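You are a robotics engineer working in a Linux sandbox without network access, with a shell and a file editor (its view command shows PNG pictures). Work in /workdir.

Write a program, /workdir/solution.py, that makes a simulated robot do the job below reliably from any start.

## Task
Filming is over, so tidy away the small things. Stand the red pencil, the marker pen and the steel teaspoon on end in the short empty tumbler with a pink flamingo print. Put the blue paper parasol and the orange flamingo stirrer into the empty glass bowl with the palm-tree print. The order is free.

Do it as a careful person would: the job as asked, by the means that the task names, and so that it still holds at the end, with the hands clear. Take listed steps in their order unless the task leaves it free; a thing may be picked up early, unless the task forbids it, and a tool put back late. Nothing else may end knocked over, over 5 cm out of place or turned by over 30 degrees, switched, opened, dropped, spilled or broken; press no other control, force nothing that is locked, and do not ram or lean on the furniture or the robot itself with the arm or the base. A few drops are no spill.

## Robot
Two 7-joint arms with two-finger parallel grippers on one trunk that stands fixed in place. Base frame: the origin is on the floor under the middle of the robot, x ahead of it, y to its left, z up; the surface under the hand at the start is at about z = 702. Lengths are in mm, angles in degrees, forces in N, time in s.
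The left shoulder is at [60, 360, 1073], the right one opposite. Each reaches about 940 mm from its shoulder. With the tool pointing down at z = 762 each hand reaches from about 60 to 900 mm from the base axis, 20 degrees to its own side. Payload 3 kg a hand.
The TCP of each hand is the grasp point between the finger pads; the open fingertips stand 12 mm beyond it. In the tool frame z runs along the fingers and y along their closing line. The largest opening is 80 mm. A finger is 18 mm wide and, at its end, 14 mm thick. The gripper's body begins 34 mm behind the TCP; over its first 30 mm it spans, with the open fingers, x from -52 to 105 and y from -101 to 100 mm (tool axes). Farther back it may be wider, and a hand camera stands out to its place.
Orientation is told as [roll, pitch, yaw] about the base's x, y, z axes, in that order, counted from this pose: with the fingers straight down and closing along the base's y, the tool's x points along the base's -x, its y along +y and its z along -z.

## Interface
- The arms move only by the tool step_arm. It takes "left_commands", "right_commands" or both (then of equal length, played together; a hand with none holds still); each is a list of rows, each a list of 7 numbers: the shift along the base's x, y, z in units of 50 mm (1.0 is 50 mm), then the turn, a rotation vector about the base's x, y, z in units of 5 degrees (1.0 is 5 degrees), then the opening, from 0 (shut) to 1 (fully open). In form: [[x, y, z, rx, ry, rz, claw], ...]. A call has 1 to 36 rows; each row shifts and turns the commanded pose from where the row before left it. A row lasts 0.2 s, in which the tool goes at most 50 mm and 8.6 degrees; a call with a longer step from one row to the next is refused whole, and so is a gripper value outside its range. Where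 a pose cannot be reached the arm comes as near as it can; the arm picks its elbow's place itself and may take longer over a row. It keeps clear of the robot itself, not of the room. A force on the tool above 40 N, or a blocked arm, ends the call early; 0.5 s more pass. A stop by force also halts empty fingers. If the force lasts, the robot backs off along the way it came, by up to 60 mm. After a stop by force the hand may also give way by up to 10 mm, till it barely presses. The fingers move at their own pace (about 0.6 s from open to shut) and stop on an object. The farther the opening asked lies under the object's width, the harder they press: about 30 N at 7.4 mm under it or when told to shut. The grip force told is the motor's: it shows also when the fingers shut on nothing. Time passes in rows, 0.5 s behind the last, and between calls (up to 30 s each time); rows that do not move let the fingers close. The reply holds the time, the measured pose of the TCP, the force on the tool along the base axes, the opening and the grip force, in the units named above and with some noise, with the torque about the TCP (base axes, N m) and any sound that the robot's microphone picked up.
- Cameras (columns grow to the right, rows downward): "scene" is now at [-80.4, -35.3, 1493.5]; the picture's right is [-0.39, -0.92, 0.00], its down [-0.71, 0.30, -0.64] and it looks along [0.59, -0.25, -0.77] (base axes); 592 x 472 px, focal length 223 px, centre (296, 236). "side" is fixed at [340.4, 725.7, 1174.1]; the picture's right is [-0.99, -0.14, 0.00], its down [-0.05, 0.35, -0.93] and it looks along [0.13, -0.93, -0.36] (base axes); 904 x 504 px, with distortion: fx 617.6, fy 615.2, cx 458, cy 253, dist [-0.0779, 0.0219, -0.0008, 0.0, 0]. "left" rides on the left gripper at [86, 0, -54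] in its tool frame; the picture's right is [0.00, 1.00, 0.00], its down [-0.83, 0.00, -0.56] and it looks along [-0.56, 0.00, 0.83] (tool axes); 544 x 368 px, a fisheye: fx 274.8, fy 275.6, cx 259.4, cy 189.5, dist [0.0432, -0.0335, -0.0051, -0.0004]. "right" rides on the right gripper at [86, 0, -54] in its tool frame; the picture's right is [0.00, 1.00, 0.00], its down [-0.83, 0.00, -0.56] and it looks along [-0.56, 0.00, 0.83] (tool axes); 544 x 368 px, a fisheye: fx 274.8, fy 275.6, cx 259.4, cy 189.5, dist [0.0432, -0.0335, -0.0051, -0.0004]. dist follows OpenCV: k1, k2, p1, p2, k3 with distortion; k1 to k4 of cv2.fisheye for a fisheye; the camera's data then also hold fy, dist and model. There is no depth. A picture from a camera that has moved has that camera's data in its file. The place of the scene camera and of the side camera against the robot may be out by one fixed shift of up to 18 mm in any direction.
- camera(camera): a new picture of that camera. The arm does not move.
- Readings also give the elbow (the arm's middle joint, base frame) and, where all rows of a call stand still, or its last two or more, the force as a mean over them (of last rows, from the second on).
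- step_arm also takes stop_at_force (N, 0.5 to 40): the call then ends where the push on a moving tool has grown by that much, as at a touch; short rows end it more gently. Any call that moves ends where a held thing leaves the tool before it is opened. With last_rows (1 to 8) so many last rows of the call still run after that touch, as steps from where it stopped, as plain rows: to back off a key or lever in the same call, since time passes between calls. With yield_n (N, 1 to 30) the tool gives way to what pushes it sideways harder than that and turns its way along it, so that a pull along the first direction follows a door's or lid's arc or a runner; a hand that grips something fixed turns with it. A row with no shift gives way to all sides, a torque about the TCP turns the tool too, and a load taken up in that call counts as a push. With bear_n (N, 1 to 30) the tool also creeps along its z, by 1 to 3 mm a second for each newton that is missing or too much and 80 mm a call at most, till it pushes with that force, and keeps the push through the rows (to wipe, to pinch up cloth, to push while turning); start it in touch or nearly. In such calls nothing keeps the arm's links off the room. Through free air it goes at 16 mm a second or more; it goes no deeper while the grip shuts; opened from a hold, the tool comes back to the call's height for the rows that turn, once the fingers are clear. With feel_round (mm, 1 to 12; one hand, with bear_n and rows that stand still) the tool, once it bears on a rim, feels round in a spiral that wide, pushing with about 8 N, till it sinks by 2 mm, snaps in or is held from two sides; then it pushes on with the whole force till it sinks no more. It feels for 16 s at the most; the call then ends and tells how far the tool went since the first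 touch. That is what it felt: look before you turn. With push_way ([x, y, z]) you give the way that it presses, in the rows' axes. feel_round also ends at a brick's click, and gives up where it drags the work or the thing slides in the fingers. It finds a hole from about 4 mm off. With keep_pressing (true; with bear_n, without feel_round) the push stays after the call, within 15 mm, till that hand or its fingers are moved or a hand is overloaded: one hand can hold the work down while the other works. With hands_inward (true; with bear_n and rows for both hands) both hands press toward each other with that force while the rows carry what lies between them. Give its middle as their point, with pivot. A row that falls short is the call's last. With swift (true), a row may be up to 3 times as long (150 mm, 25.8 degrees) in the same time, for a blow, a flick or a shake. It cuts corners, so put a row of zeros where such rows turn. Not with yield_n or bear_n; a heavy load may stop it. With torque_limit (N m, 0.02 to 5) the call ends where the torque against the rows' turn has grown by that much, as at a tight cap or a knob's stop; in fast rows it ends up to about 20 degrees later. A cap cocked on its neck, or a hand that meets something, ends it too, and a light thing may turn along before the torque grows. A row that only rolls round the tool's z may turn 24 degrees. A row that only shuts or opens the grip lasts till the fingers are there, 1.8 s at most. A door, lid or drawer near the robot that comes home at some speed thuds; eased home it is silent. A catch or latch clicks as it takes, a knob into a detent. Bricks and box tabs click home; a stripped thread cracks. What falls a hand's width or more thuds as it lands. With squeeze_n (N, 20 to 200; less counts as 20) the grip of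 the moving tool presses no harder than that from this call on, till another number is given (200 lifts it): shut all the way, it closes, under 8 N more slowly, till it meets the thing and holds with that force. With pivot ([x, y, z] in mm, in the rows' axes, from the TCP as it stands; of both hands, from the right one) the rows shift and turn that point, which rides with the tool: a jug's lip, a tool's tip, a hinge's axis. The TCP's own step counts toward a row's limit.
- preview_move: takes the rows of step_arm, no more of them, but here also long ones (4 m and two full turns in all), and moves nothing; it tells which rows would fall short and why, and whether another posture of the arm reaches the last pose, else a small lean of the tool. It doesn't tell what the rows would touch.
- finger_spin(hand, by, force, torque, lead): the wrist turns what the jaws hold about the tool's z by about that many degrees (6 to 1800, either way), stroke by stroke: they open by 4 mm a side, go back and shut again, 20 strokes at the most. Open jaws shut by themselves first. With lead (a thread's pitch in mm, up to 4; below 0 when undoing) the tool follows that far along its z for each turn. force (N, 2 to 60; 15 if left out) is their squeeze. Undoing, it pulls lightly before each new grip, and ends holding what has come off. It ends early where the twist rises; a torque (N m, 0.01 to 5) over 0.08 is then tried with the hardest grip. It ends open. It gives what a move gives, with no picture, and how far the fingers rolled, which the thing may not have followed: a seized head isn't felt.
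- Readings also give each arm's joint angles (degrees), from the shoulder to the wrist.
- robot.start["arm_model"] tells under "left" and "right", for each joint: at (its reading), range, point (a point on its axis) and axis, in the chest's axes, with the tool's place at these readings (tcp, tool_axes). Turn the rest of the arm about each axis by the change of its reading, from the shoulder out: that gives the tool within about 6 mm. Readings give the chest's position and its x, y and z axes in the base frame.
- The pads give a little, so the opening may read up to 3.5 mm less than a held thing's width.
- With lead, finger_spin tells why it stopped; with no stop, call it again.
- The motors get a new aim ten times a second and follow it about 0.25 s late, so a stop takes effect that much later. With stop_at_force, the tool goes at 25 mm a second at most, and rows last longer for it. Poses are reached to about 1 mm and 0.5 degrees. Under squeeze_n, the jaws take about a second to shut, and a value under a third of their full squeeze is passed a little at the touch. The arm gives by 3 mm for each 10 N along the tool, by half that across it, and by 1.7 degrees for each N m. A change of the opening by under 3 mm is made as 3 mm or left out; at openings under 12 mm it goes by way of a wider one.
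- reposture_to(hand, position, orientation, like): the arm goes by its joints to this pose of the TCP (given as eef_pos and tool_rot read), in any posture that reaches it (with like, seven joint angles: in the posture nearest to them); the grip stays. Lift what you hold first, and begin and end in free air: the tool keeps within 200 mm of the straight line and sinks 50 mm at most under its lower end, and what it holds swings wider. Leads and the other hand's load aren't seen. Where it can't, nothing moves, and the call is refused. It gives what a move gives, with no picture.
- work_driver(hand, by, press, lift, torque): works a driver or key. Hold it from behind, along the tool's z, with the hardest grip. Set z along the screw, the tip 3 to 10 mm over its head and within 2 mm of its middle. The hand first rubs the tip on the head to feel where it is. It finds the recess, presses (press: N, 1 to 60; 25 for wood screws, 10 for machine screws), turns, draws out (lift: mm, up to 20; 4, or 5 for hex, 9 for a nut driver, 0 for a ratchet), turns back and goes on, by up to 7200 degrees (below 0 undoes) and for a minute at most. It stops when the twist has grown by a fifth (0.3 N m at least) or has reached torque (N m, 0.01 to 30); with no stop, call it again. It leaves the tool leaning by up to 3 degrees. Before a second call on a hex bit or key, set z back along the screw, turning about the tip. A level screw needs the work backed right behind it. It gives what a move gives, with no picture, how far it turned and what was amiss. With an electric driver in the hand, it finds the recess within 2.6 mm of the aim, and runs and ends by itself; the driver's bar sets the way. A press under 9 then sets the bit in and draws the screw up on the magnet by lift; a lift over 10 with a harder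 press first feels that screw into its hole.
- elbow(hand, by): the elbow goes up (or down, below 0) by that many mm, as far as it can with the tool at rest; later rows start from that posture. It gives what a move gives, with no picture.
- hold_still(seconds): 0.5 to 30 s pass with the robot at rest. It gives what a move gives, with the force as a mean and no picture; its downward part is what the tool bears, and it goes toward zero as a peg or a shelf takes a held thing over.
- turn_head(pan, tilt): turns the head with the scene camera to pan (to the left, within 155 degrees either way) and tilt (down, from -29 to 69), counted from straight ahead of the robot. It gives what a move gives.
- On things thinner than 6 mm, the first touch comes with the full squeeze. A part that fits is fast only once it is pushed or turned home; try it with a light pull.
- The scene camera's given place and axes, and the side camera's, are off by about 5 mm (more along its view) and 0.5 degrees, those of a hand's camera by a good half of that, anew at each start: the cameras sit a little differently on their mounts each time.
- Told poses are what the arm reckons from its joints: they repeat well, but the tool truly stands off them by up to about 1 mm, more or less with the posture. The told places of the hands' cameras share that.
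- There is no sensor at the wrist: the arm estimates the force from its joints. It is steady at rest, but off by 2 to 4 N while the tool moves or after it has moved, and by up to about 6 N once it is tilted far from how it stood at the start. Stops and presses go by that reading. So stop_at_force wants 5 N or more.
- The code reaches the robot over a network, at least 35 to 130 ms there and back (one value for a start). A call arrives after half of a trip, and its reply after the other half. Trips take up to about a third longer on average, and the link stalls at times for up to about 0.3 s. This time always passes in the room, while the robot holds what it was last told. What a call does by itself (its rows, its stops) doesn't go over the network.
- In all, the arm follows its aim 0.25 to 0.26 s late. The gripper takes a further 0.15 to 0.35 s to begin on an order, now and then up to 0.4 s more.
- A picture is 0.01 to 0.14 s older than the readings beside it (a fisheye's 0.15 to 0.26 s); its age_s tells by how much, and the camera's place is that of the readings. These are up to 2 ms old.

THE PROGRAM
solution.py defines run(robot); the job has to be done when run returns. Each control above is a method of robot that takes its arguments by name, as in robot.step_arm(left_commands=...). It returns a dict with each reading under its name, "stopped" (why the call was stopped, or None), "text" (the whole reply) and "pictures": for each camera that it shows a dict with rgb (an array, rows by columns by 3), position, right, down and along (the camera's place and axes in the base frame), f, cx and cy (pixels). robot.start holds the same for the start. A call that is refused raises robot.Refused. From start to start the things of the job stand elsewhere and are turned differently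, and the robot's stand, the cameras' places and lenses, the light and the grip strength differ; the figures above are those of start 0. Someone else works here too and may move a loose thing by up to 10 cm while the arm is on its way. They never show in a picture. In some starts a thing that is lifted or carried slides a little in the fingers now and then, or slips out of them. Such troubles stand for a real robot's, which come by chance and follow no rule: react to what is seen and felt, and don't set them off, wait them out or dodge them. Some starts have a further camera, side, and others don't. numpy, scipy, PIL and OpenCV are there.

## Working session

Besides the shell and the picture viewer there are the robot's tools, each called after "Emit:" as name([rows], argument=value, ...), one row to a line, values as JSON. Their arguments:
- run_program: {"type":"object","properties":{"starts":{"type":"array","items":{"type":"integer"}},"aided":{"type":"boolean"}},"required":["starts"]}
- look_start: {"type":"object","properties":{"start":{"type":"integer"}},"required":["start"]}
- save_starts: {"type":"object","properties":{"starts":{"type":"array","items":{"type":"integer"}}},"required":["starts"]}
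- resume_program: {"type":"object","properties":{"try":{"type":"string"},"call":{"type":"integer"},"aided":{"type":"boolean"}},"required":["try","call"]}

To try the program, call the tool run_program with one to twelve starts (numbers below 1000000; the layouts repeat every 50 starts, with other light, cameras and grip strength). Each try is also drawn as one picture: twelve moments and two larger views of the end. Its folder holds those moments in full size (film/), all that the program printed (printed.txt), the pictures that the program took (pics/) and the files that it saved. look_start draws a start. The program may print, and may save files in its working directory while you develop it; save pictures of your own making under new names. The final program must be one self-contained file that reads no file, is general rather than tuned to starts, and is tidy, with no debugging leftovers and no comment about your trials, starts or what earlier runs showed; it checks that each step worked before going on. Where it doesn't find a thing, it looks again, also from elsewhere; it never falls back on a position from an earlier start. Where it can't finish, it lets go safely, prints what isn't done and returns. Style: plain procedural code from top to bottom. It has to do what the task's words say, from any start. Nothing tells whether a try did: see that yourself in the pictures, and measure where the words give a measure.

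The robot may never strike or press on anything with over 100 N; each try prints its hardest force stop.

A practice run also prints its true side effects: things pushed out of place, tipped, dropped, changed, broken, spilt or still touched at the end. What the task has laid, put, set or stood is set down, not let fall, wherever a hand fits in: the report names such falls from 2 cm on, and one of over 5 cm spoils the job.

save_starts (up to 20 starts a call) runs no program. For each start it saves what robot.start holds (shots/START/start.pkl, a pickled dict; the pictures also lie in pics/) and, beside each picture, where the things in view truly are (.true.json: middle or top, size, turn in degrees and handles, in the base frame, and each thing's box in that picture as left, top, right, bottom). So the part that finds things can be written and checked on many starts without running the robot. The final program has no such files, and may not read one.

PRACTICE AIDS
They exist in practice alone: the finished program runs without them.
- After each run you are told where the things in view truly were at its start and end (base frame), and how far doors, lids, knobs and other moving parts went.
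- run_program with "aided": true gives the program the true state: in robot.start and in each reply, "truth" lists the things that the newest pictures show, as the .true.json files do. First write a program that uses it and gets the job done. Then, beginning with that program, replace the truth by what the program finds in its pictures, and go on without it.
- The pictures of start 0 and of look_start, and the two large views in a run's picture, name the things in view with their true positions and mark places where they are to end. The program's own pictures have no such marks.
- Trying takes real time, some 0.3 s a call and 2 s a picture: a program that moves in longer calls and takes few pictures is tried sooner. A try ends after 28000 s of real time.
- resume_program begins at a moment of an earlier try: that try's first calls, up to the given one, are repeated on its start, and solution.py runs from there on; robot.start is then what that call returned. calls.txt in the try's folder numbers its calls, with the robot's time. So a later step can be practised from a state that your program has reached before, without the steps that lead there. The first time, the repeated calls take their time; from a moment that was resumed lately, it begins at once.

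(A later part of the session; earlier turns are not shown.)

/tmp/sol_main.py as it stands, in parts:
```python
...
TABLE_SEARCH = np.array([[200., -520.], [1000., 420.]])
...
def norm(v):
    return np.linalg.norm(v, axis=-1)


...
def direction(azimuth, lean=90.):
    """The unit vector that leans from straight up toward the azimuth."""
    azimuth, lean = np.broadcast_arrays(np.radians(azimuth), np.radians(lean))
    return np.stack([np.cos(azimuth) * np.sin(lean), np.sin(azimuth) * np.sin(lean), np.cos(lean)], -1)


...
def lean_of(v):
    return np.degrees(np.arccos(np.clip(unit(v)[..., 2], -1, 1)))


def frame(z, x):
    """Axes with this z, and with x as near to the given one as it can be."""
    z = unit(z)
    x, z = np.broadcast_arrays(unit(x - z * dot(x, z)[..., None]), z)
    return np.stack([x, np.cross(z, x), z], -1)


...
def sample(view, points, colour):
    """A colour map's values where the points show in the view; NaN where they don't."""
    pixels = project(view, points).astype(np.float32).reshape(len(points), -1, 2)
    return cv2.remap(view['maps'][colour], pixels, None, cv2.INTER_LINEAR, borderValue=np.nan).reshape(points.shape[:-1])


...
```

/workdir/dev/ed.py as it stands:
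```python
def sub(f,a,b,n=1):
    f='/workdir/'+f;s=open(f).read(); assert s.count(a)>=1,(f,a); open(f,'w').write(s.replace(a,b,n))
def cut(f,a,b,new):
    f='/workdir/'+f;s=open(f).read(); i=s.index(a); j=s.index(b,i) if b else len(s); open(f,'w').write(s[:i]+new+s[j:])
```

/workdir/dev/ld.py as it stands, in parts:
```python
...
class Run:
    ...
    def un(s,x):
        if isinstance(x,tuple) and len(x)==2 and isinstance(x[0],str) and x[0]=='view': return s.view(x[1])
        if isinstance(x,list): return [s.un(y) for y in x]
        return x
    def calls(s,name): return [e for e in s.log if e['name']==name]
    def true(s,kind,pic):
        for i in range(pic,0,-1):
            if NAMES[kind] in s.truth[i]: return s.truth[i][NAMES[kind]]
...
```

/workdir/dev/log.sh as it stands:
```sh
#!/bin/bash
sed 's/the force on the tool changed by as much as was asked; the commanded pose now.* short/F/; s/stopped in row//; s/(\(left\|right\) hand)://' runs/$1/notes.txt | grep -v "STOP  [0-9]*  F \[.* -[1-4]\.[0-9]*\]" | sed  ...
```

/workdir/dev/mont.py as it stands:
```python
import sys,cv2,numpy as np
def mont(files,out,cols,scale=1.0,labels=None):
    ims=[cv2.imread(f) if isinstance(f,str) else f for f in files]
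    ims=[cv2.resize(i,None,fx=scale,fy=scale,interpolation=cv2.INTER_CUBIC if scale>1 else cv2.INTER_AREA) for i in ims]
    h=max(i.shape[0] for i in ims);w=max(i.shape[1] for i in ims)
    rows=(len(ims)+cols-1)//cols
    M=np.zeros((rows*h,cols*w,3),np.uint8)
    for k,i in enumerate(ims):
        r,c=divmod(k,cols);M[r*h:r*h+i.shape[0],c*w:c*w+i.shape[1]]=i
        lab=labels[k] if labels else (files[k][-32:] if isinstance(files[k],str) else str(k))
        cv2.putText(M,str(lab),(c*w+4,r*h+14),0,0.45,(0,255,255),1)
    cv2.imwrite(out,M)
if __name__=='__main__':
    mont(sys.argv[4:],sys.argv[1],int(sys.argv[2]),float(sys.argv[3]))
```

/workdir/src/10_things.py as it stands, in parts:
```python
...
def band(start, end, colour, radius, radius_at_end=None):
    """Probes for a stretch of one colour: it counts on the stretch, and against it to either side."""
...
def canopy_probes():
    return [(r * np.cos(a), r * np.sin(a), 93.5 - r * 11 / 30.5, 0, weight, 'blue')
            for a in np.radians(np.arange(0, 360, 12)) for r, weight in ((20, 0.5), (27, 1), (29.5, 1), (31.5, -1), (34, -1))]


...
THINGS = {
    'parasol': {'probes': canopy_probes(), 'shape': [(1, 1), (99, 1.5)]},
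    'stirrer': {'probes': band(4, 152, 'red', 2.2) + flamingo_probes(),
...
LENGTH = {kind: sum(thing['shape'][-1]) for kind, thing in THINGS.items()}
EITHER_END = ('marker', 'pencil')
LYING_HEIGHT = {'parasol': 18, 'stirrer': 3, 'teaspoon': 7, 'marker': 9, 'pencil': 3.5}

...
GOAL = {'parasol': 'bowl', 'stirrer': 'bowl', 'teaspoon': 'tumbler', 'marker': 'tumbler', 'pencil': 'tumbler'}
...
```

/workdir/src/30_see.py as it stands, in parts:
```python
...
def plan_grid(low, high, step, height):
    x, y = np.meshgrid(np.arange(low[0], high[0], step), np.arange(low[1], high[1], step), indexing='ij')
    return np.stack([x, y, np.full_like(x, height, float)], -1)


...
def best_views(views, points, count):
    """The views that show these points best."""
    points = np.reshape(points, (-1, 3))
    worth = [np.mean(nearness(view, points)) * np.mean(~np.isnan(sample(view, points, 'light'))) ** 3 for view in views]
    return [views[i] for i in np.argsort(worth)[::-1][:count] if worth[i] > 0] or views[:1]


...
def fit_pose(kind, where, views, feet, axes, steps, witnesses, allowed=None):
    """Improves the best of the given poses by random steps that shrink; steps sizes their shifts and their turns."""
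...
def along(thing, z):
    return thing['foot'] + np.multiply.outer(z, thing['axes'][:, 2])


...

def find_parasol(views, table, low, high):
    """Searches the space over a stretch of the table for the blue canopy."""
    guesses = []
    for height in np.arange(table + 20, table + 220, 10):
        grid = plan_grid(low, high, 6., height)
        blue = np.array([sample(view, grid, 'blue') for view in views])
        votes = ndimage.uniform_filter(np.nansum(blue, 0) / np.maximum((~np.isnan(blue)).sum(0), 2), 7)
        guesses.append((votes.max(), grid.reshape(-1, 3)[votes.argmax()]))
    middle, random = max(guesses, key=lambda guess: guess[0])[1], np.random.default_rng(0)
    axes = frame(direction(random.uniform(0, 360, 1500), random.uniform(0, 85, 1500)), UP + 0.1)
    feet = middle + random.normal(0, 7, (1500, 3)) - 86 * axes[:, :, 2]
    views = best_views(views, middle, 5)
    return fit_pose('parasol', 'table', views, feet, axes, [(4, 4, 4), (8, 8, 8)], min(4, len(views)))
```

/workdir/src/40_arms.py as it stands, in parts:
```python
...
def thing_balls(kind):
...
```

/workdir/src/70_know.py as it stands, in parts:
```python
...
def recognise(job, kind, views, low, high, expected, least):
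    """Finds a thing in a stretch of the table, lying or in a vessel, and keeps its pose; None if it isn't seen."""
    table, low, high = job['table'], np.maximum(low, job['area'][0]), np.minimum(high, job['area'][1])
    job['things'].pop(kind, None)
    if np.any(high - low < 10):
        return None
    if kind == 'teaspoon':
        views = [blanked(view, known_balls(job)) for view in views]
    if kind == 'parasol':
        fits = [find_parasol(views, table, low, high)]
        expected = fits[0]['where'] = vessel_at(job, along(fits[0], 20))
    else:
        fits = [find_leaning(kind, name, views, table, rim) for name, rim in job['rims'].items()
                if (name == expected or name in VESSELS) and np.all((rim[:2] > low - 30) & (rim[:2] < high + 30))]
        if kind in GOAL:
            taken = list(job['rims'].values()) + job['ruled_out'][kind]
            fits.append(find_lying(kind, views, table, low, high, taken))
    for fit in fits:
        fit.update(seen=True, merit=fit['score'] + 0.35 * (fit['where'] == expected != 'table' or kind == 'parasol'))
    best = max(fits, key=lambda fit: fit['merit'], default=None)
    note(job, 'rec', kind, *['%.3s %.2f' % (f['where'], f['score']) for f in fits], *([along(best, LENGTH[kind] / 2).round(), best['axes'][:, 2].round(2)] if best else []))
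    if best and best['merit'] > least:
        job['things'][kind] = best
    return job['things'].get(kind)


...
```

View /workdir/view/a.png

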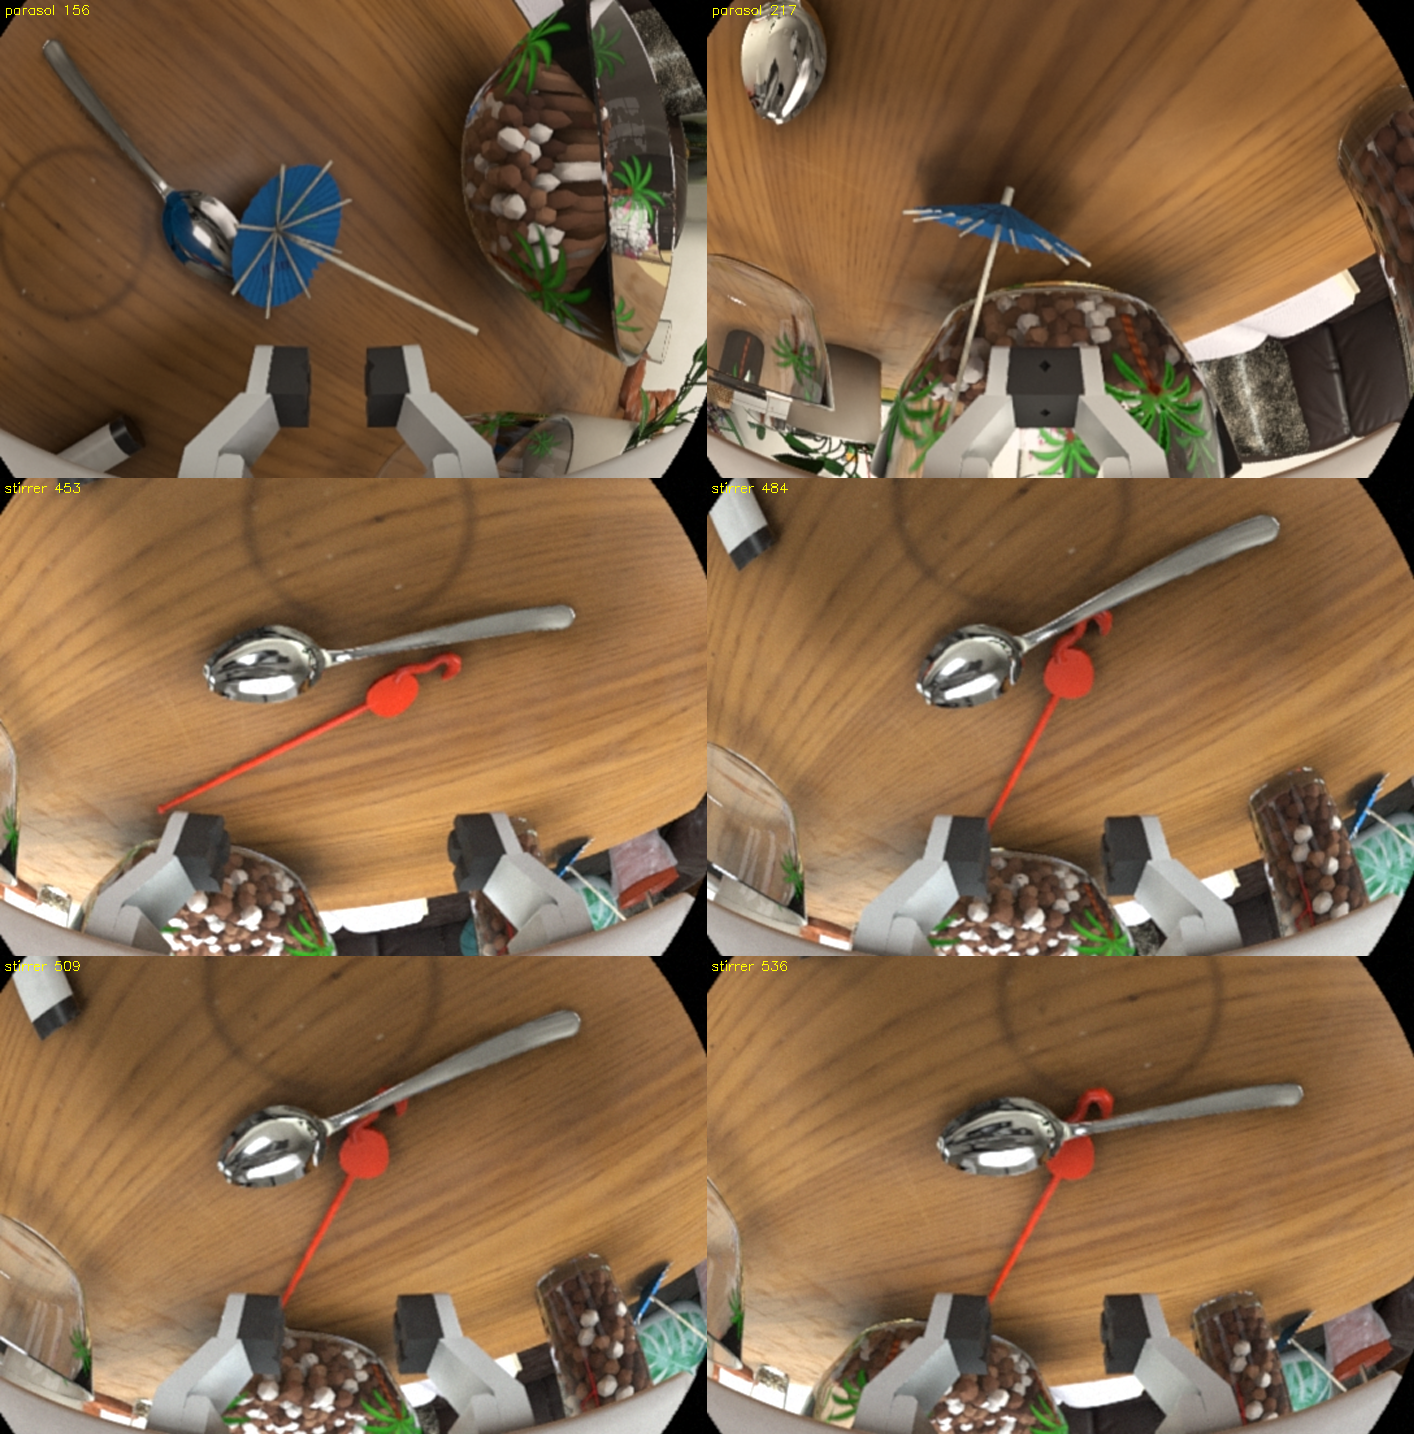

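```bash
cd /workdir; for s in 12 13 15; do echo == $s; bash dev/log.sh 015_start$s | awk '$1>70' | grep -E "stirrer|parasol|OFF|STOP|teaspoon" | head -70; done
```

```text
== 12
 118 rec parasol gla 0.72 [870.  68. 830.] [-0.42 -0.04  0.91]
 118 PLAN parasol left bowl cost 1.46 total 4.44 z 106 tilt 90 flip 1 gap 16
 144 grip parasol 2.0 for 2.5 [0.8 0.5 0.5]
 147 place parasol cost 3.0 tilt 34 az -135 change 99
 155 LOST parasol [693. -10. 956.]
 164 rec parasol tab 0.39 [693.   9. 712.] [-0.03  0.92  0.4 ]
 164 PLAN parasol left bowl cost 4.44 total 6.84 z 106 tilt 75 flip 1 gap 16
 178 grip parasol 2.0 for 2.5 [ 0.5  0.6 -0.5]
 181 place parasol cost 2.4 tilt 19 az 44 change 99
 198 hold parasol 0.75 0.78 by 13.0 gap 2.0
 235 rec parasol bow 0.44 [ 517. -159.  726.] [-0.7  -0.63  0.34]
 260 rec stirrer gla 0.78 tab 0.14 [890.  81. 807.] [-0.03  0.24  0.97]
 260 PLAN stirrer left bowl cost 3.38 total 4.31 z 177 tilt 25 flip 1 gap 40
 277 grip stirrer 3.6 for 20.0 [ 0.2 -0.6 -0.7]
 281 place stirrer cost 1.0 tilt 10 az 149 change 99
 292 LOST stirrer [ 486. -134. 1033.]
 316 rec stirrer bow 0.67 tab 0.41 [ 568. -147.  762.] [ 0.83 -0.19  0.53]
 316 rec parasol bow 0.48 [ 517. -157.  726.] [-0.68 -0.64  0.35]
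 341 rec teaspoon tab 0.88 [686. 143. 709.] [ 0.87 -0.5   0.  ]
 341 PLAN teaspoon left tumbler cost 1.71 total 4.79 z 100 tilt 12 flip 1 gap 28
 366 grip teaspoon 6.9 for 7.5 [ 1.1  0.2 -0.5]
 369 place teaspoon cost 3.1 tilt 55 az -164 change 99
 377 LOST teaspoon [606. 133. 850.]
 387 rec teaspoon tum 0.38 tab 0.73 [579. 155. 709.] [ 0.48 -0.88  0.  ]
 387 PLAN teaspoon left tumbler cost 3.54 total 5.37 z 90 tilt 35 flip 1 gap 35
 405 grip teaspoon 0.0 for 7.0 [ 0.  -0.6 -0.7]
 419 rec teaspoon tum 0.26 tab 0.88 [574. 154. 709.] [ 0.47 -0.88  0.  ]
 419 PLAN teaspoon left tumbler cost 3.82 total 5.65 z 90 tilt 35 flip 1 gap 35
 435 grip teaspoon 0.0 for 7.0 [-0.5 -0.7 -1.4]
 449 rec teaspoon tum 0.32 tab 0.77 [561. 147. 709.] [ 0.66 -0.76  0.  ]
 449 PLAN teaspoon left tumbler cost 4.32 total 6.15 z 90 tilt 35 flip 1 gap 35
 463 grip teaspoon 0.0 for 7.0 [ 0.3 -0.3  0.2]
 477 rec teaspoon tum 0.34 tab 0.86 [560. 147. 709.] [ 0.66 -0.75  0.  ]
 477 PLAN teaspoon left tumbler cost 4.3 total 6.12 z 90 tilt 35 flip 1 gap 35
 492 grip teaspoon 0.0 for 7.0 [ 0.5 -0.1 -0.9]
 505 rec teaspoon tum 0.38 tab 0.86 [555. 145. 709.] [ 0.65 -0.76  0.  ]
 505 PLAN teaspoon left tumbler cost 6.19 total 6.84 z 114 tilt 35 flip 1 gap 28
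 520 grip teaspoon 7.8 for 8.5 [-0.4 -0.9 -0.8]
 523 place teaspoon cost 0.6 tilt 38 az -165 change 99
 535 hold teaspoon 0.51 0.51 by 22.0 gap 7.8
 570 rec teaspoon tum 0.52 tab 0.45 [502. 121. 769.] [-0.61 -0.08  0.79]
 650 left STOP  10  F [-0.1  1.3 -0.7]
 746 right STOP  1  the force on the tool passed its limit at 40 N (the readings are from after the short [-0.5  0.3 -0.4]
== 13
 117 rec parasol gla 0.75 [870. -31. 830.] [-0.45 -0.01  0.89]
 117 PLAN parasol right bowl cost 2.78 total 5.75 z 106 tilt 90 flip -1 gap 16
 145 grip parasol 2.6 for 2.5 [-0.1 -0.9 -0.5]
 148 place parasol cost 3.0 tilt 35 az 180 change 99
 158 LOST parasol [ 675. -169.  953.]
 166 rec parasol tab 0.44 [ 692. -170.  723.] [0.92 0.24 0.32]
 166 PLAN parasol NONE
 184 rec parasol tab 0.48 [ 694. -170.  720.] [0.91 0.23 0.34]
 184 PLAN parasol NONE
 202 rec parasol tab 0.54 [ 696. -170.  718.] [0.91 0.23 0.35]
 202 PLAN parasol NONE
 220 rec parasol tab 0.46 [ 694. -170.  720.] [0.91 0.23 0.35]
 220 PLAN parasol NONE
 238 rec parasol tab 0.57 [ 696. -170.  717.] [0.91 0.23 0.36]
 238 PLAN parasol NONE
 255 rec parasol tab 0.48 [ 694. -170.  720.] [0.91 0.23 0.34]
 255 PLAN parasol NONE
 273 rec parasol tab 0.55 [ 697. -172.  717.] [0.91 0.23 0.35]
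 295 rec stirrer gla 0.85 tab 0.09 [888. -23. 812.] [-0.01  0.25  0.97]
 295 PLAN stirrer left bowl cost 4.12 total 4.81 z 177 tilt 35 flip 1 gap 40
 310 grip stirrer 3.8 for 20.0 [ 0.1 -0.8 -0.7]
 314 place stirrer cost 0.7 tilt 0 az 179 change 99
 323 LOST stirrer [ 568. -220. 1045.]
 339 rec stirrer bow 0.14 tab 0.30 [ 700. -196.  705.] [-0.92  0.4   0.  ]
 355 rec stirrer bow 0.35 tab 0.18 [ 583. -211.  767.] [0.93 0.   0.37]
 366 rec stirrer tum 0.15 bow 0.30 tab 0.30 [ 610. -194.  773.] [ 0.72 -0.57  0.41]
 387 rec teaspoon tab 0.90 [684. 154. 709.] [ 0.6 -0.8  0. ]
 387 PLAN teaspoon left tumbler cost 1.31 total 4.32 z 90 tilt 25 flip 1 gap 27
 410 grip teaspoon 0.0 for 7.0 [0.6 0.5 0.1]
 422 rec teaspoon tab 0.76 [608. 146. 709.] [ 0.65 -0.76  0.  ]
 422 PLAN teaspoon left tumbler cost 2.11 total 4.09 z 100 tilt 25 flip 1 gap 28
 446 grip teaspoon 7.0 for 7.5 [ 0.5 -0.4  0.3]
 449 place teaspoon cost 2.0 tilt 42 az -164 change 99
 455 LOST teaspoon [617.  92. 827.]
 465 rec teaspoon tum 0.35 tab 0.85 [606. 121. 709.] [ 0.3  -0.95  0.  ]
 465 PLAN teaspoon left tumbler cost 2.2 total 4.69 z 90 tilt 25 flip 1 gap 27
 488 grip teaspoon 6.4 for 7.0 [ 0.1 -0.7 -1.1]
 491 place teaspoon cost 2.5 tilt 48 az -150 change 99
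 502 hold teaspoon 0.50 0.60 by 13.0 gap 6.4
 533 rec teaspoon tum 0.63 tab 0.39 [521. -28. 770.] [-0.51 -0.28  0.81]
 881 rec stirrer tum 0.39 bow 0.30 gla 0.01 tab 0.08 [561.   4. 797.] [0.23 0.48 0.85]
 896 rec parasol tab 0.35 [ 744. -198.  854.] [-0.09  0.01  1.  ]
 896 PLAN parasol right bowl cost 0.738 total 3.34 z 106 tilt 82 flip 1 gap 16
 921 rec parasol tab 0.43 [ 781. -162.  716.] [0.44 0.79 0.43]
 921 PLAN parasol NONE
 940 rec parasol tab 0.79 [ 828. -236.  853.] [-0.09  0.01  1.  ]
 940 PLAN parasol right bowl cost 0.463 total 3.43 z 106 tilt 90 flip -1 gap 16
 955 rec parasol tab 0.14 [ 987. -193.  919.] [-0.96  0.28  0.04]
 968 rec parasol tab 0.09 [ 987. -193.  919.] [-0.96  0.28  0.04]
 981 rec parasol tab 0.28 [ 801. -179.  721.] [0.26 0.88 0.4 ]
1046 rec parasol tab 0.60 [ 802. -179.  721.] [0.23 0.9  0.38]
1046 rec stirrer tum 0.39 bow 0.31 gla 0.00 tab 0.33 [561.   4. 795.] [0.23 0.49 0.84]
1062 rec parasol tab 0.39 [ 836. -140.  856.] [-0.09  0.    1.  ]
1062 PLAN parasol right bowl cost 0.653 total 3.62 z 106 tilt 90 flip -1 gap 16
1077 rec parasol tab 0.66 [ 847. -139.  693.] [-0.61 -0.69  0.38]
1077 PLAN parasol NONE
1095 rec parasol tab 0.54 [ 801. -179.  723.] [0.22 0.91 0.34]
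1095 PLAN parasol NONE
1114 rec parasol tab 0.44 [ 795. -180.  720.] [0.33 0.91 0.25]
1114 PLAN parasol NONE
1131 rec parasol tab 0.50 [ 888. -181.  866.] [ 0.18 -0.41  0.9 ]
1131 PLAN parasol right bowl cost 5.34 total 7.7 z 106 tilt 75 flip 1 gap 16
1148 rec parasol tab 0.44 [ 781. -154.  704.] [0.49 0.85 0.19]
1148 PLAN parasol NONE
1169 rec parasol tab 0.53 [ 914. -159.  858.] [ 0.14 -0.28  0.95]
1169 PLAN parasol right bowl cost 11.3 total 13.9 z 106 tilt 82 flip -1 gap 16
1192 rec parasol tab 0.82 [ 813. -145.  709.] [-0.15 -0.17  0.97]
1262 rec stirrer tum 0.39 bow 0.30 gla 0.00 tab 0.35 [561.   4. 797.] [0.23 0.48 0.85]
1275 rec parasol tab 0.42 [ 812. -144.  707.] [-0.11 -0.29  0.95]
1275 PLAN parasol NONE
== 15
 120 rec parasol gla 0.75 [870. -31. 831.] [-0.45 -0.04  0.89]
 120 PLAN parasol right bowl cost 4 total 6.64 z 106 tilt 82 flip 1 gap 16
 147 grip parasol 2.0 for 2.5 [-0.5 -0.1  0.6]
 150 place parasol cost 2.6 tilt 26 az -90 change 99
 158 LOST parasol [ 687. -136.  965.]
 165 rec parasol tab 0.62 [ 695. -165.  722.] [-0.34  0.86  0.37]
 165 PLAN parasol right bowl cost 2.79 total 5.2 z 106 tilt 75 flip 1 gap 16
 180 grip parasol 2.0 for 2.5 [-0.6  0.3  0.2]
 183 place parasol cost 2.4 tilt 19 az -90 change 99
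 192 hold parasol 0.62 0.62 by 2.0 gap 2.0
 221 rec parasol bow 0.30 [ 618. -242.  728.] [-0.32  0.88  0.35]
 245 rec stirrer tum 0.10 gla 0.74 tab 0.10 [890. -21. 812.] [-0.05  0.24  0.97]
 245 PLAN stirrer left bowl cost 4.08 total 5.26 z 177 tilt 35 flip 1 gap 40
 260 grip stirrer 3.7 for 20.0 [ 0.2 -0.3 -0.2]
 264 place stirrer cost 1.2 tilt 0 az -179 change 99
 273 LOST stirrer [ 625. -208. 1035.]
 291 rec stirrer bow 0.80 tab 0.43 [ 597. -185.  772.] [-0.69  0.42  0.59]
 291 rec parasol bow 0.65 [ 596. -203.  710.] [ 0.13 -0.72  0.68]
 299 rec teaspoon tab 0.86 [573. -84. 709.] [-0.9  -0.44  0.  ]
 299 PLAN teaspoon right table cost 2.23 total 9.23 z 22 tilt -25 flip -1 gap 49
 317 grip teaspoon 27.5 for 29.0 [ 1.3 -0.3  0.7]
 326 LOST teaspoon [549.  -7. 806.]
 347 rec teaspoon tab 0.75 [495. -22. 709.] [-0.96 -0.27  0.  ]
 347 PLAN teaspoon left tumbler cost 1.53 total 4.75 z 90 tilt 25 flip 1 gap 27
 372 grip teaspoon 6.5 for 7.0 [ 0.6 -0.5  0.1]
 375 place teaspoon cost 3.2 tilt 49 az -89 change 99
 387 hold teaspoon 0.42 0.44 by 8.0 gap 6.5
 418 rec teaspoon tum 0.53 tab 0.40 [785.  95. 770.] [ 0.09 -0.62  0.78]
 513 left STOP  7  F [ -0.3  -0.1 -67.1]
 514 left STOP  3  F [ -0.4  -0.4 -65.5]
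 526 left STOP  21  F [ 0.1  0.  -2. ]
```

```bash
cd /workdir; for d in runs/009* runs/01[0-4]*; do f=$d/notes.txt; [ -f $f ] || f=$d/printed.txt; grep -B3 -A3 -i "LOST\|left the tool" $f | cut -c1-150 | sed "s|^|$(basename $d) |"; done | head -80
```

```text
010_start2  388 right STOP stopped in row 5 (right hand): the force on the tool changed by as much as was asked; the commanded pose now l short [ 2.3 -0.4 -4.1]
010_start2  388 at grip [-2.3  0.4  1.1] [-0.6, 2.4, -0.1]
010_start2  390 grip teaspoon 7.8 for 9.5
010_start2  393 right STOP stopped in row 6 (right hand): the held thing left the tool; the commanded pose is now the measured one short [-0.9 -0.1  1.9]
010_start2  402 rec teaspoon tab 0.67 [832. 380. 709.] [-0.52 -0.85  0.  ]
010_start2  402 PLAN teaspoon left tumbler cost 0.9 total 2.6 z 126.0 tilt 12.0 flip -1.0 gap 30.0
010_start2  419 confirm teaspoon 0.02 [-4.7 -4.2  0. ]
010_start2 --
010_start2  469 place teaspoon cost 0.9 tilt 43 az 105 change 0 [  15.   53.   13.   79.   44.   51. -111.]
010_start2  484 hold teaspoon score 0.43 was 0.19 [[0.4, 4.3, -0.7], [0.3, 3.2, -0.6]] gap 7.5
010_start2  484 place teaspoon cost 0.9 tilt 43 az 100 change 3 [  15.   52.   14.   81.   45.   47. -112.]
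010_start2  493 right STOP stopped in row 21 (right hand): the held thing left the tool; the commanded pose is now the measured one short [ 0.2  0.5 -0.2]
010_start2  493 lowered, short 0.6
010_start2  512 rec teaspoon tum 0.38 tab 0.43 [702.   1. 786.] [-0.03  0.01  1.  ]
010_start2  512 PLAN marker left tumbler cost 1.3 total 4.3 z 20.0 tilt -25.0 flip -1.0 gap 38.0
010_start2 --
010_start2  632 at grip [0.2 0.1 1.2] [0.5, -3.2, 0.5]
010_start2  634 grip pencil 5.5 for 7.4
010_start2  636 place pencil cost 2.7 tilt 62 az 97 change 0 [   7.   57.   19.   78.   62.   55. -117.]
010_start2  639 right STOP stopped in row 7 (right hand): the held thing left the tool; the commanded pose is now the measured one short [176.5 -27.4   4.2]
010_start2  645 rec pencil tab 0.88 [489.  50. 706.] [0.99 0.16 0.  ]
010_start2  645 rec marker tab 0.10 [533.  14. 711.] [0.48 0.88 0.  ]
010_start2  645 rec teaspoon tab 0.19 [510.  58. 709.] [1.   0.07 0.  ]
010_start4  366 left STOP stopped in row 6 (left hand): the force on the tool changed by as much as was asked; the commanded pose now li short [-0.2  1.  -3.2]
010_start4  366 at grip [ 0.2 -1.   0.2] [-0.1, -0.3, 2.1]
010_start4  368 grip teaspoon 7.8 for 8.5
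010_start4  371 left STOP stopped in row 6 (left hand): the held thing left the tool; the commanded pose is now the measured one short [-0.7 -0.8 12.7]
010_start4  377 rec teaspoon tab 0.72 [616.  82. 709.] [ 0.02 -1.    0.  ]
010_start4  377 PLAN teaspoon left tumbler cost 1.0 total 3.6 z 114.0 tilt 12.0 flip 1.0 gap 28.0
010_start4  388 confirm teaspoon 0.8 [-0.6  1.4  0. ]
010_start4 --
010_start4  437 right STOP stopped in row 5 (right hand): the force on the tool changed by as much as was asked; the commanded pose now l short [-0.3  0.6 -3.5]
010_start4  437 at grip [ 0.3 -0.6  0.5] [-0.6, 2.9, -0.2]
010_start4  440 grip teaspoon 7.8 for 8.5
010_start4  443 right STOP stopped in row 6 (right hand): the held thing left the tool; the commanded pose is now the measured one short [-0.4  1.3  0.4]
010_start4  451 rec teaspoon tab 0.89 [637.  86. 709.] [ 0.47 -0.88  0.  ]
010_start4  451 PLAN teaspoon left tumbler cost 1.3 total 2.3 z 114.0 tilt 25.0 flip 1.0 gap 28.0
010_start4  472 confirm teaspoon 0.92 [ 2.5 -2.1  0. ]
011_start4  361 left STOP stopped in row 7 (left hand): the force on the tool changed by as much as was asked; the commanded pose now li short [ 1.7  1.9 -3.2]
011_start4  363 grip teaspoon 6.7 for 7.5 [-1.4 -1.6  0.3]
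011_start4  366 place teaspoon cost 2.1 tilt 43 az -135 change 99
011_start4  368 left STOP stopped in row 1 (left hand): the held thing left the tool; the commanded pose is now the measured one short [-196.  -307.2  116.9]
011_start4  368 LOST teaspoon [790. 183. 819.]
011_start4  375 rec teaspoon tab 0.88 [778. 167. 709.] [-0.67 -0.74  0.  ]
011_start4  375 PLAN teaspoon left tumbler cost 1.22 total 4.38 z 90 tilt 25 flip 1 gap 27
011_start4  393 left STOP stopped in row 8 (left hand): the force on the tool changed by as much as was asked; the commanded pose now li short [ 0.   0.8 -3.2]
011_start9  169 grip parasol 1.9 for 2.5 [-0.3  0.3  1.1]
011_start9  172 place parasol cost 3.1 tilt 35 az -44 change 99
011_start9  182 hold parasol 0.73 [[1, 1, 1], [1, 1, 1]] gap 1.9
011_start9  190 left STOP stopped in row 15 (left hand): the held thing left the tool; the commanded pose is now the measured one short [ -0.7   0.1 -28.9]
011_start9  192 lowered, short 0.6
011_start9  192 LOST parasol [ 602. -202.  800.]
011_start9  220 rec parasol bow 0.47 [ 617. -234.  729.] [-0.7   0.64  0.31]
011_start9  251 rec stirrer gla 0.57 tab 0.14 [892.  82. 807.] [-0.01  0.17  0.99]
011_start9  251 rec straw gla 0.51 [876.  51. 823.] [ 0.19 -0.07  0.98]
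012_start10  311 PLAN teaspoon right tumbler cost 2.37 total 4.4 z 100 tilt 25 flip 1 gap 28
012_start10  350 right STOP stopped in row 10 (right hand): the force on the tool changed by as much as was asked; the commanded pose now  short [ 0.9 -1.3 -2.1]
012_start10  352 grip teaspoon 7.3 for 7.5 [-0.9  1.2  0.2]
012_start10  354 right STOP stopped in row 1 (right hand): the held thing left the tool; the commanded pose is now the measured one short [-11.    5.4  79.2]
012_start10  354 LOST teaspoon [658. 138. 736.]
012_start10  375 track tumbler 0.08 [52.4 98.5]
012_start10  375 rec teaspoon tum 0.03 tab 0.86 [688. 121. 709.] [-0.87  0.5   0.  ]
012_start10  375 PLAN teaspoon right tumbler cost 2.35 total 4.38 z 100 tilt 25 flip 1 gap 28
```

```bash
cd /workdir; cat dev/t_rec.py; python3 - <<'E'
import sys;sys.path.insert(0,'dev')
from ld import *
r=Run('015_start11')
e=[e for e in r.calls('recognise') if e['args'][0]=='parasol']
for x in e[1:4]: print(r.true('parasol',x['pic']))
r=Run('015_start13')
e=[e for e in r.calls('recognise') if e['args'][0]=='parasol']
print(r.true('parasol',e[3]['pic']))
e=[e for e in r.calls('recognise') if e['args'][0]=='stirrer']
print(r.true('stirrer',e[3]['pic']))
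E
tail -5 runs/015_start12/notes.txt; grep -n "pencil" runs/015_start12/notes.txt | cut -c1-140
```

```text
import sys;sys.path.insert(0,'dev')
from ld import *
import io,contextlib,copy
kind=sys.argv[1]
for d in sys.argv[2:]:
    r=Run(d)
    for e in r.calls('recognise'):
        a=r.un(list(e['args']));job=copy.deepcopy(e['job'])
        if a[0]!=kind or e['pic']>60: continue
        job.setdefault('area',TABLE_SEARCH);job.setdefault('ruled_out',{k:[] for k in GOAL})
        if len(a)<6: a=a[:4]+['glass',0.5]
        buf=io.StringIO()
        with contextlib.redirect_stdout(buf): f=recognise(job,*a)
        t=r.true(kind,e['pic'])
        print(d[-2:],e['pic'],len(a[1]),buf.getvalue().strip()[:70],'err',f and norm(along(f,LENGTH[kind]/2)-t['centre']).round(1))
{'name': 'paper cocktail parasol', 'centre': [871.0, 20.0, 830.0], 'size': [67.0, 67.0, 100.0], 'yaw': -85.0, 'tilt': 28, 'foot_top_z': [770.0, 891.0]}
{'name': 'paper cocktail parasol', 'centre': [704.0, -103.0, 745.0], 'size': [67.0, 67.0, 100.0], 'yaw': -65.0, 'tilt': 148, 'foot_top_z': [680.0, 811.0]}
{'name': 'paper cocktail parasol', 'centre': [766.0, -116.0, 746.0], 'size': [67.0, 67.0, 100.0], 'yaw': -151.0, 'tilt': 150, 'foot_top_z': [680.0, 813.0]}
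{'name': 'paper cocktail parasol', 'centre': [695.0, -169.0, 720.0], 'size': [67.0, 67.0, 100.0], 'yaw': 65.0, 'tilt': 70, 'foot_top_z': [662.0, 778.0]}
{'name': 'flamingo stirrer', 'centre': [680.0, -214.0, 755.0], 'size': [21.0, 6.0, 196.0], 'yaw': 161.0, 'tilt': 58, 'foot_top_z': [694.0, 815.0]}
 831 place pencil cost 1.8 tilt 55 az 150 change 99
 843 hold pencil 0.86 0.86 by 5.0 gap 5.6
 852 lowered, short 1.2
 880 rec pencil tum 0.69 tab 0.36 [500. 119. 791.] [ 0.27 -0.19 -0.94]
 880 rec marker tum 0.40 tab 0.25 [497. 133. 779.] [ 0.39  0.22 -0.89]
6:  62 rec pencil tum 0.04 bow 0.05 tab 0.74 [438. 276. 706.] [ 0.99 -0.17  0.  ]
77: 711 rec pencil tum 0.10 tab 0.93 [437. 276. 706.] [ 0.99 -0.17  0.  ]
78: 711 PLAN pencil right tumbler cost 0.692 total 3.6 z 28 tilt -12 flip -1 gap 27
80: 746 grip pencil 9.8 for 7.4 [0.1 0.1 0.6]
81: 749 place pencil cost 2.9 tilt 68 az 150 change 99
82: 759 LOST pencil [ 472.  125. 1037.]
83: 783 rec pencil tum 0.10 tab 0.56 [429. 112. 706.] [ 0.89 -0.45  0.  ]
84: 796 rec pencil tum 0.08 tab 0.82 [428. 112. 706.] [ 0.89 -0.45  0.  ]
85: 796 PLAN pencil right tumbler cost 1.41 total 3.25 z 28 tilt -25 flip -1 gap 27
87: 828 grip pencil 5.7 for 7.4 [-0.1  0.4  0.3]
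88: 831 place pencil cost 1.8 tilt 55 az 150 change 99
89: 843 hold pencil 0.86 0.86 by 5.0 gap 5.6
91: 880 rec pencil tum 0.69 tab 0.36 [500. 119. 791.] [ 0.27 -0.19 -0.94]
```

```bash
cd /workdir; python3 - <<'E'
import sys;sys.path.insert(0,'dev')
from ed import *
cut('src/30_see.py','def find_parasol',None,'''def find_aloft(kind, views, table, low, high):
    """Searches the space over a stretch of the table for a thing's coloured head, and for its stick from there."""
    (colour, width, head), random, guesses, fits = HEADS[kind], np.random.default_rng(0), [], []
    for height in np.arange(table + 20, table + 220, 10):
        grid = plan_grid(low, high, 6., height)
        values = np.array([sample(view, grid, colour) for view in views])
        votes = ndimage.uniform_filter(np.nansum(values, 0) / np.maximum((~np.isnan(values)).sum(0), 2), width // 6)
        guesses.append((votes.max(), grid.reshape(-1, 3)[votes.argmax()]))
    middle = max(guesses, key=lambda guess: guess[0])[1]
    views, balls = best_views(views, middle, 5), thing_balls(kind)

    def allowed(feet, axes):
        sunk = table - (feet[:, 2:] + axes[:, 2] @ balls[:, :3].T).min(1)
        return -0.02 * sunk.clip(0) - 0.1 * (axes[:, 2, 2] < 0) * (sunk < -15)

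    for leans in ((0, 85), (85, 180)):
        axes = frame(direction(random.uniform(0, 360, 3000), random.uniform(*leans, 3000)), random.standard_normal((3000, 3)))
        feet = middle + random.normal(0, width / 6, (3000, 3)) - head * axes[:, :, 2]
        fits.append(fit_pose(kind, 'aloft', views, feet, axes, [(4, 4, 4), (8, 8, 8)], min(4, len(views)), allowed))
    best = max(fits, key=lambda fit: fit['score'])
    return {**best, 'where': 'table'}
''')
sub('src/10_things.py',"'parasol': {'probes': canopy_probes(),","'parasol': {'probes': canopy_probes() + band(0, 60, 'steel', 1),")
sub('src/10_things.py',"LYING_HEIGHT =","# The things with a showy head: its colour, its width and its z.\nHEADS = {'parasol': ('blue', 42, 86), 'stirrer': ('orange', 18, 165)}\nLYING_HEIGHT =")
sub('src/70_know.py',"find_parasol(views, table, low, high)","find_aloft(kind, views, table, low, high)")
E
cat > dev/t_rec.py <<'E'
import sys;sys.path.insert(0,'dev')
from ld import *
import io,contextlib,copy
kind=sys.argv[1];most=int(sys.argv[2])
for d in sys.argv[3:]:
    r=Run(d);n=0
    for e in r.calls('recognise'):
        if e['args'][0]!=kind: continue
        n+=1
        if n>most: break
        a=r.un(list(e['args']));job=copy.deepcopy(e['job'])
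        job.setdefault('area',TABLE_SEARCH);job.setdefault('ruled_out',{k:[] for k in GOAL})
        buf=io.StringIO();t0=time.time()
        with contextlib.redirect_stdout(buf): f=recognise(job,*a)
        t=r.true(kind,e['pic']);o=e['out']
        er=lambda f: '%4.0f %3.0f'%(norm(along(f,LENGTH[kind]/2)-t['centre']),lean_of(f['axes'][:,2])-t['tilt']) if f else '   -    '
        print(d[-2:],len(a[1]),buf.getvalue().strip()[:58].split('[')[0].ljust(36),'err',er(f),'was',er(o),o and round(o['score'],2),'tilt',t['tilt'],'%.1fs'%(time.time()-t0))
E
python3 dev/t_rec.py parasol 6 015_start11 015_start13 > /tmp/a.txt & python3 dev/t_rec.py parasol 5 015_start12 015_start15 012_start3 012_start6 012_start7; wait; cat /tmp/a.txt
```

```text
12 10 62 rec parasol tab 0.65              err    2  -3 was    2  -3 0.77 tilt 28 1.6s
12 3 118 rec parasol gla 0.62             err    3  -4 was    1  -3 0.72 tilt 28 1.0s
12 2 164 rec parasol tab 0.48             err   65  41 was    8  -3 0.39 tilt 70 0.7s
12 3 235 rec parasol bow 0.55             err    2   0 was    1  -0 0.44 tilt 70 1.0s
12 2 316 rec parasol bow 0.55             err    1  -1 was    2  -1 0.48 tilt 70 0.8s
15 10 60 rec parasol tab 0.65              err    1   0 was    1  -2 0.78 tilt 28 1.8s
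15 3 120 rec parasol gla 0.64             err    2  -1 was    1  -1 0.75 tilt 28 0.9s
15 2 165 rec parasol tab 0.60             err    3  -1 was    3  -2 0.62 tilt 70 0.7s
15 3 221 rec parasol bow 0.38             err    3  -0 was    4  -0 0.3 tilt 70 1.1s
15 2 291 rec parasol bow 0.57             err   54  35 was   49 -22 0.65 tilt 69 0.5s
t3 10 60 rec parasol tab 0.67              err    2  -4 was    1  -3 0.79 tilt 28 1.9s
t3 3 115 rec parasol gla 0.62             err    2  -4 was    1  -2 0.74 tilt 28 0.9s
t3 3 186 rec parasol bow 0.52             err    2  -1 was    2  -1 0.49 tilt 70 0.9s
t3 3 279 rec parasol bow 0.64             err    2  -2 was    1  -2 0.61 tilt 70 0.9s
t6 10 59 rec parasol tab 0.65              err    3  -4 was    2  -3 0.78 tilt 28 1.4s
t6 3 114 rec parasol gla 0.65             err    3  -5 was    2  -3 0.76 tilt 28 0.8s
t6 3 182 rec parasol bow 0.58             err    1  -0 was    1  -1 0.48 tilt 70 0.8s
t6 3 277 rec parasol bow 0.62             err    2  -0 was    2  -1 0.62 tilt 70 0.9s
t7 10 59 rec parasol tab 0.64              err    3  -4 was    2  -2 0.77 tilt 28 1.2s
t7 3 115 rec parasol gla 0.64             err    3  -4 was    2  -2 0.75 tilt 28 0.8s
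t7 3 188 rec parasol bow 0.61             err    2   0 was    3   0 0.55 tilt 70 0.8s
t7 3 286 rec parasol bow 0.61             err    1   1 was    1   3 0.58 tilt 70 0.8s
11 10 58 rec parasol tab 0.65              err    4  -5 was    3  -2 0.77 tilt 28 1.8s
11 3 112 rec parasol gla 0.63             err    3  -2 was    2  -2 0.73 tilt 28 1.0s
11 2 148 rec parasol tab 0.61             err    2  -0 was   64 -107 0.46 tilt 148 0.8s
11 2 183 rec parasol tab 0.60             err    2   1 was   64 -121 0.54 tilt 150 0.7s
11 2 243 rec parasol tab 0.63             err    0   2 was   64 -122 0.58 tilt 150 0.7s
11 2 308 rec parasol tab 0.13             err    -     was    -     None tilt 146 0.8s
13 10 59 rec parasol tab 0.62              err    2   1 was    2  -2 0.74 tilt 28 1.9s
13 3 117 rec parasol gla 0.65             err    1   0 was    1  -1 0.75 tilt 28 1.2s
13 2 166 rec parasol tab 0.53             err    2   1 was    4   2 0.44 tilt 70 0.7s
13 2 184 rec parasol tab 0.57             err    1   0 was    1   0 0.48 tilt 70 0.9s
13 2 202 rec parasol tab 0.61             err    1  -1 was    2  -1 0.54 tilt 70 0.8s
13 2 220 rec parasol tab 0.55             err    1  -0 was    1  -0 0.46 tilt 70 0.7s
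```

```bash
cd /workdir; python3 - <<'E'
import sys;sys.path.insert(0,'dev')
from ed import *
sub('src/30_see.py',"""        return -0.02 * sunk.clip(0) - 0.1 * (axes[:, 2, 2] < 0) * (sunk < -15)
""","""        unsteady = (axes[:, 2, 2] < 0) & ((sunk < -15) | (axes[:, 2, 2] > -0.75))
        return -0.02 * sunk.clip(0) - 0.12 * unsteady
""")
E
python3 dev/t_rec.py parasol 30 015_start11 015_start12 015_start15 > /tmp/a.txt & python3 dev/t_rec.py parasol 30 015_start13 | tail -n +8; wait; cat /tmp/a.txt | grep -v "tilt 28"
```

```text
13 2 255 rec parasol tab 0.57             err    1   0 was    1  -0 0.48 tilt 70 0.8s
13 2 273 rec parasol tab 0.63             err    1  -1 was    5  -1 0.55 tilt 70 0.8s
13 2 896 rec parasol tab 0.37             err  160 -38 was  145 -65 0.35 tilt 70 0.8s
13 2 921 rec parasol tab 0.39             err   24  -5 was   26  -5 0.43 tilt 70 0.7s
13 2 940 rec parasol tab 0.61             err  151 -65 was  146 -65 0.79 tilt 70 0.4s
13 2 955 rec parasol tab 0.23             err    -     was    -     None tilt 70 0.8s
13 4 968 rec parasol tab 0.17             err    -     was    -     None tilt 70 1.0s
13 6 981 rec parasol tab 0.28             err    -     was    -     None tilt 70 1.5s
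13 10 1046 rec parasol tab 0.53            err    2  -2 was    2  -2 0.6 tilt 70 1.9s
13 2 1062 rec parasol tab 0.32            err  150 -65 was  143 -65 0.39 tilt 70 0.9s
13 2 1077 rec parasol tab 0.61            err    6   5 was   67  -2 0.66 tilt 70 0.5s
13 2 1095 rec parasol tab 0.49            err    1  -0 was    2   0 0.54 tilt 70 0.6s
13 2 1114 rec parasol tab 0.41            err   24   9 was    7   5 0.44 tilt 70 0.7s
13 2 1131 rec parasol tab 0.41            err  170 -58 was  168 -44 0.5 tilt 70 0.5s
13 2 1148 rec parasol tab 0.39            err   23   7 was   36   9 0.44 tilt 70 0.4s
13 2 1169 rec parasol tab 0.49            err  159 -50 was  178 -52 0.53 tilt 70 0.5s
13 2 1192 rec parasol tab 0.69            err   47  97 was   38 -57 0.82 tilt 70 0.6s
13 2 1275 rec parasol tab 0.41            err    9   0 was   38 -52 0.42 tilt 70 0.8s
13 2 1297 rec parasol tab 0.62            err    1  -2 was    1  -2 0.69 tilt 70 0.8s
13 2 1315 rec parasol tab 0.41            err    3   3 was    7   5 0.44 tilt 70 1.1s
13 2 1333 rec parasol tab 0.31            err  138 -65 was  141 -65 0.38 tilt 70 0.8s
13 2 1359 rec parasol tab 0.33            err    5   0 was   65   1 0.36 tilt 70 0.8s
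13 2 1375 rec parasol tab 0.35            err   10   8 was   28 -51 0.45 tilt 70 0.8s
11 2 148 rec parasol tab 0.61             err    2   0 was   64 -107 0.46 tilt 148 0.8s
11 2 183 rec parasol tab 0.60             err    2   1 was   64 -121 0.54 tilt 150 0.8s
11 2 243 rec parasol tab 0.63             err    0   2 was   64 -122 0.58 tilt 150 0.8s
11 2 308 rec parasol tab 0.13             err    -     was    -     None tilt 146 0.8s
11 4 322 rec parasol tab 0.68             err  780  25 was  819 -141 0.68 tilt 146 0.5s
11 2 340 rec parasol tab 0.21             err    -     was    -     None tilt 146 0.8s
11 4 351 rec parasol tab 0.21             err    -     was    -     None tilt 146 0.9s
11 6 360 rec parasol tab 0.17             err    -     was    -     None tilt 146 1.2s
11 10 1166 rec parasol tab 0.50            err    2   0 was   65 -116 0.48 tilt 148 2.1s
11 2 1187 rec parasol tab 0.66            err    2  -1 was   64 -113 0.65 tilt 148 0.7s
11 2 1201 rec parasol tab 0.60            err    2  -1 was   63 -114 0.63 tilt 148 0.7s
11 2 1214 rec parasol tab 0.60            err    4   2 was   64 -114 0.63 tilt 148 0.8s
11 2 1228 rec parasol tab 0.60            err    2  -1 was   64 -114 0.63 tilt 148 0.8s
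11 2 1242 rec parasol tab 0.60            err    1  -1 was   64 -114 0.62 tilt 148 0.7s
11 2 1255 rec parasol tab 0.60            err    1  -1 was   64 -114 0.63 tilt 148 0.7s
11 2 1269 rec parasol tab 0.61            err    1  -1 was   63 -114 0.63 tilt 148 0.7s
11 2 1282 rec parasol tab 0.60            err    3  -0 was   63 -114 0.63 tilt 148 0.8s
12 2 164 rec parasol tab 0.37             err   62 106 was    8  -3 0.39 tilt 70 0.8s
12 3 235 rec parasol bow 0.55             err    2   0 was    1  -0 0.44 tilt 70 1.0s
12 2 316 rec parasol bow 0.55             err    1  -1 was    2  -1 0.48 tilt 70 0.8s
15 2 165 rec parasol tab 0.60             err    3  -2 was    3  -2 0.62 tilt 70 0.7s
15 3 221 rec parasol bow 0.38             err    3  -0 was    4  -0 0.3 tilt 70 1.0s
15 2 291 rec parasol bow 0.53             err   11  12 was   49 -22 0.65 tilt 69 0.4s
```

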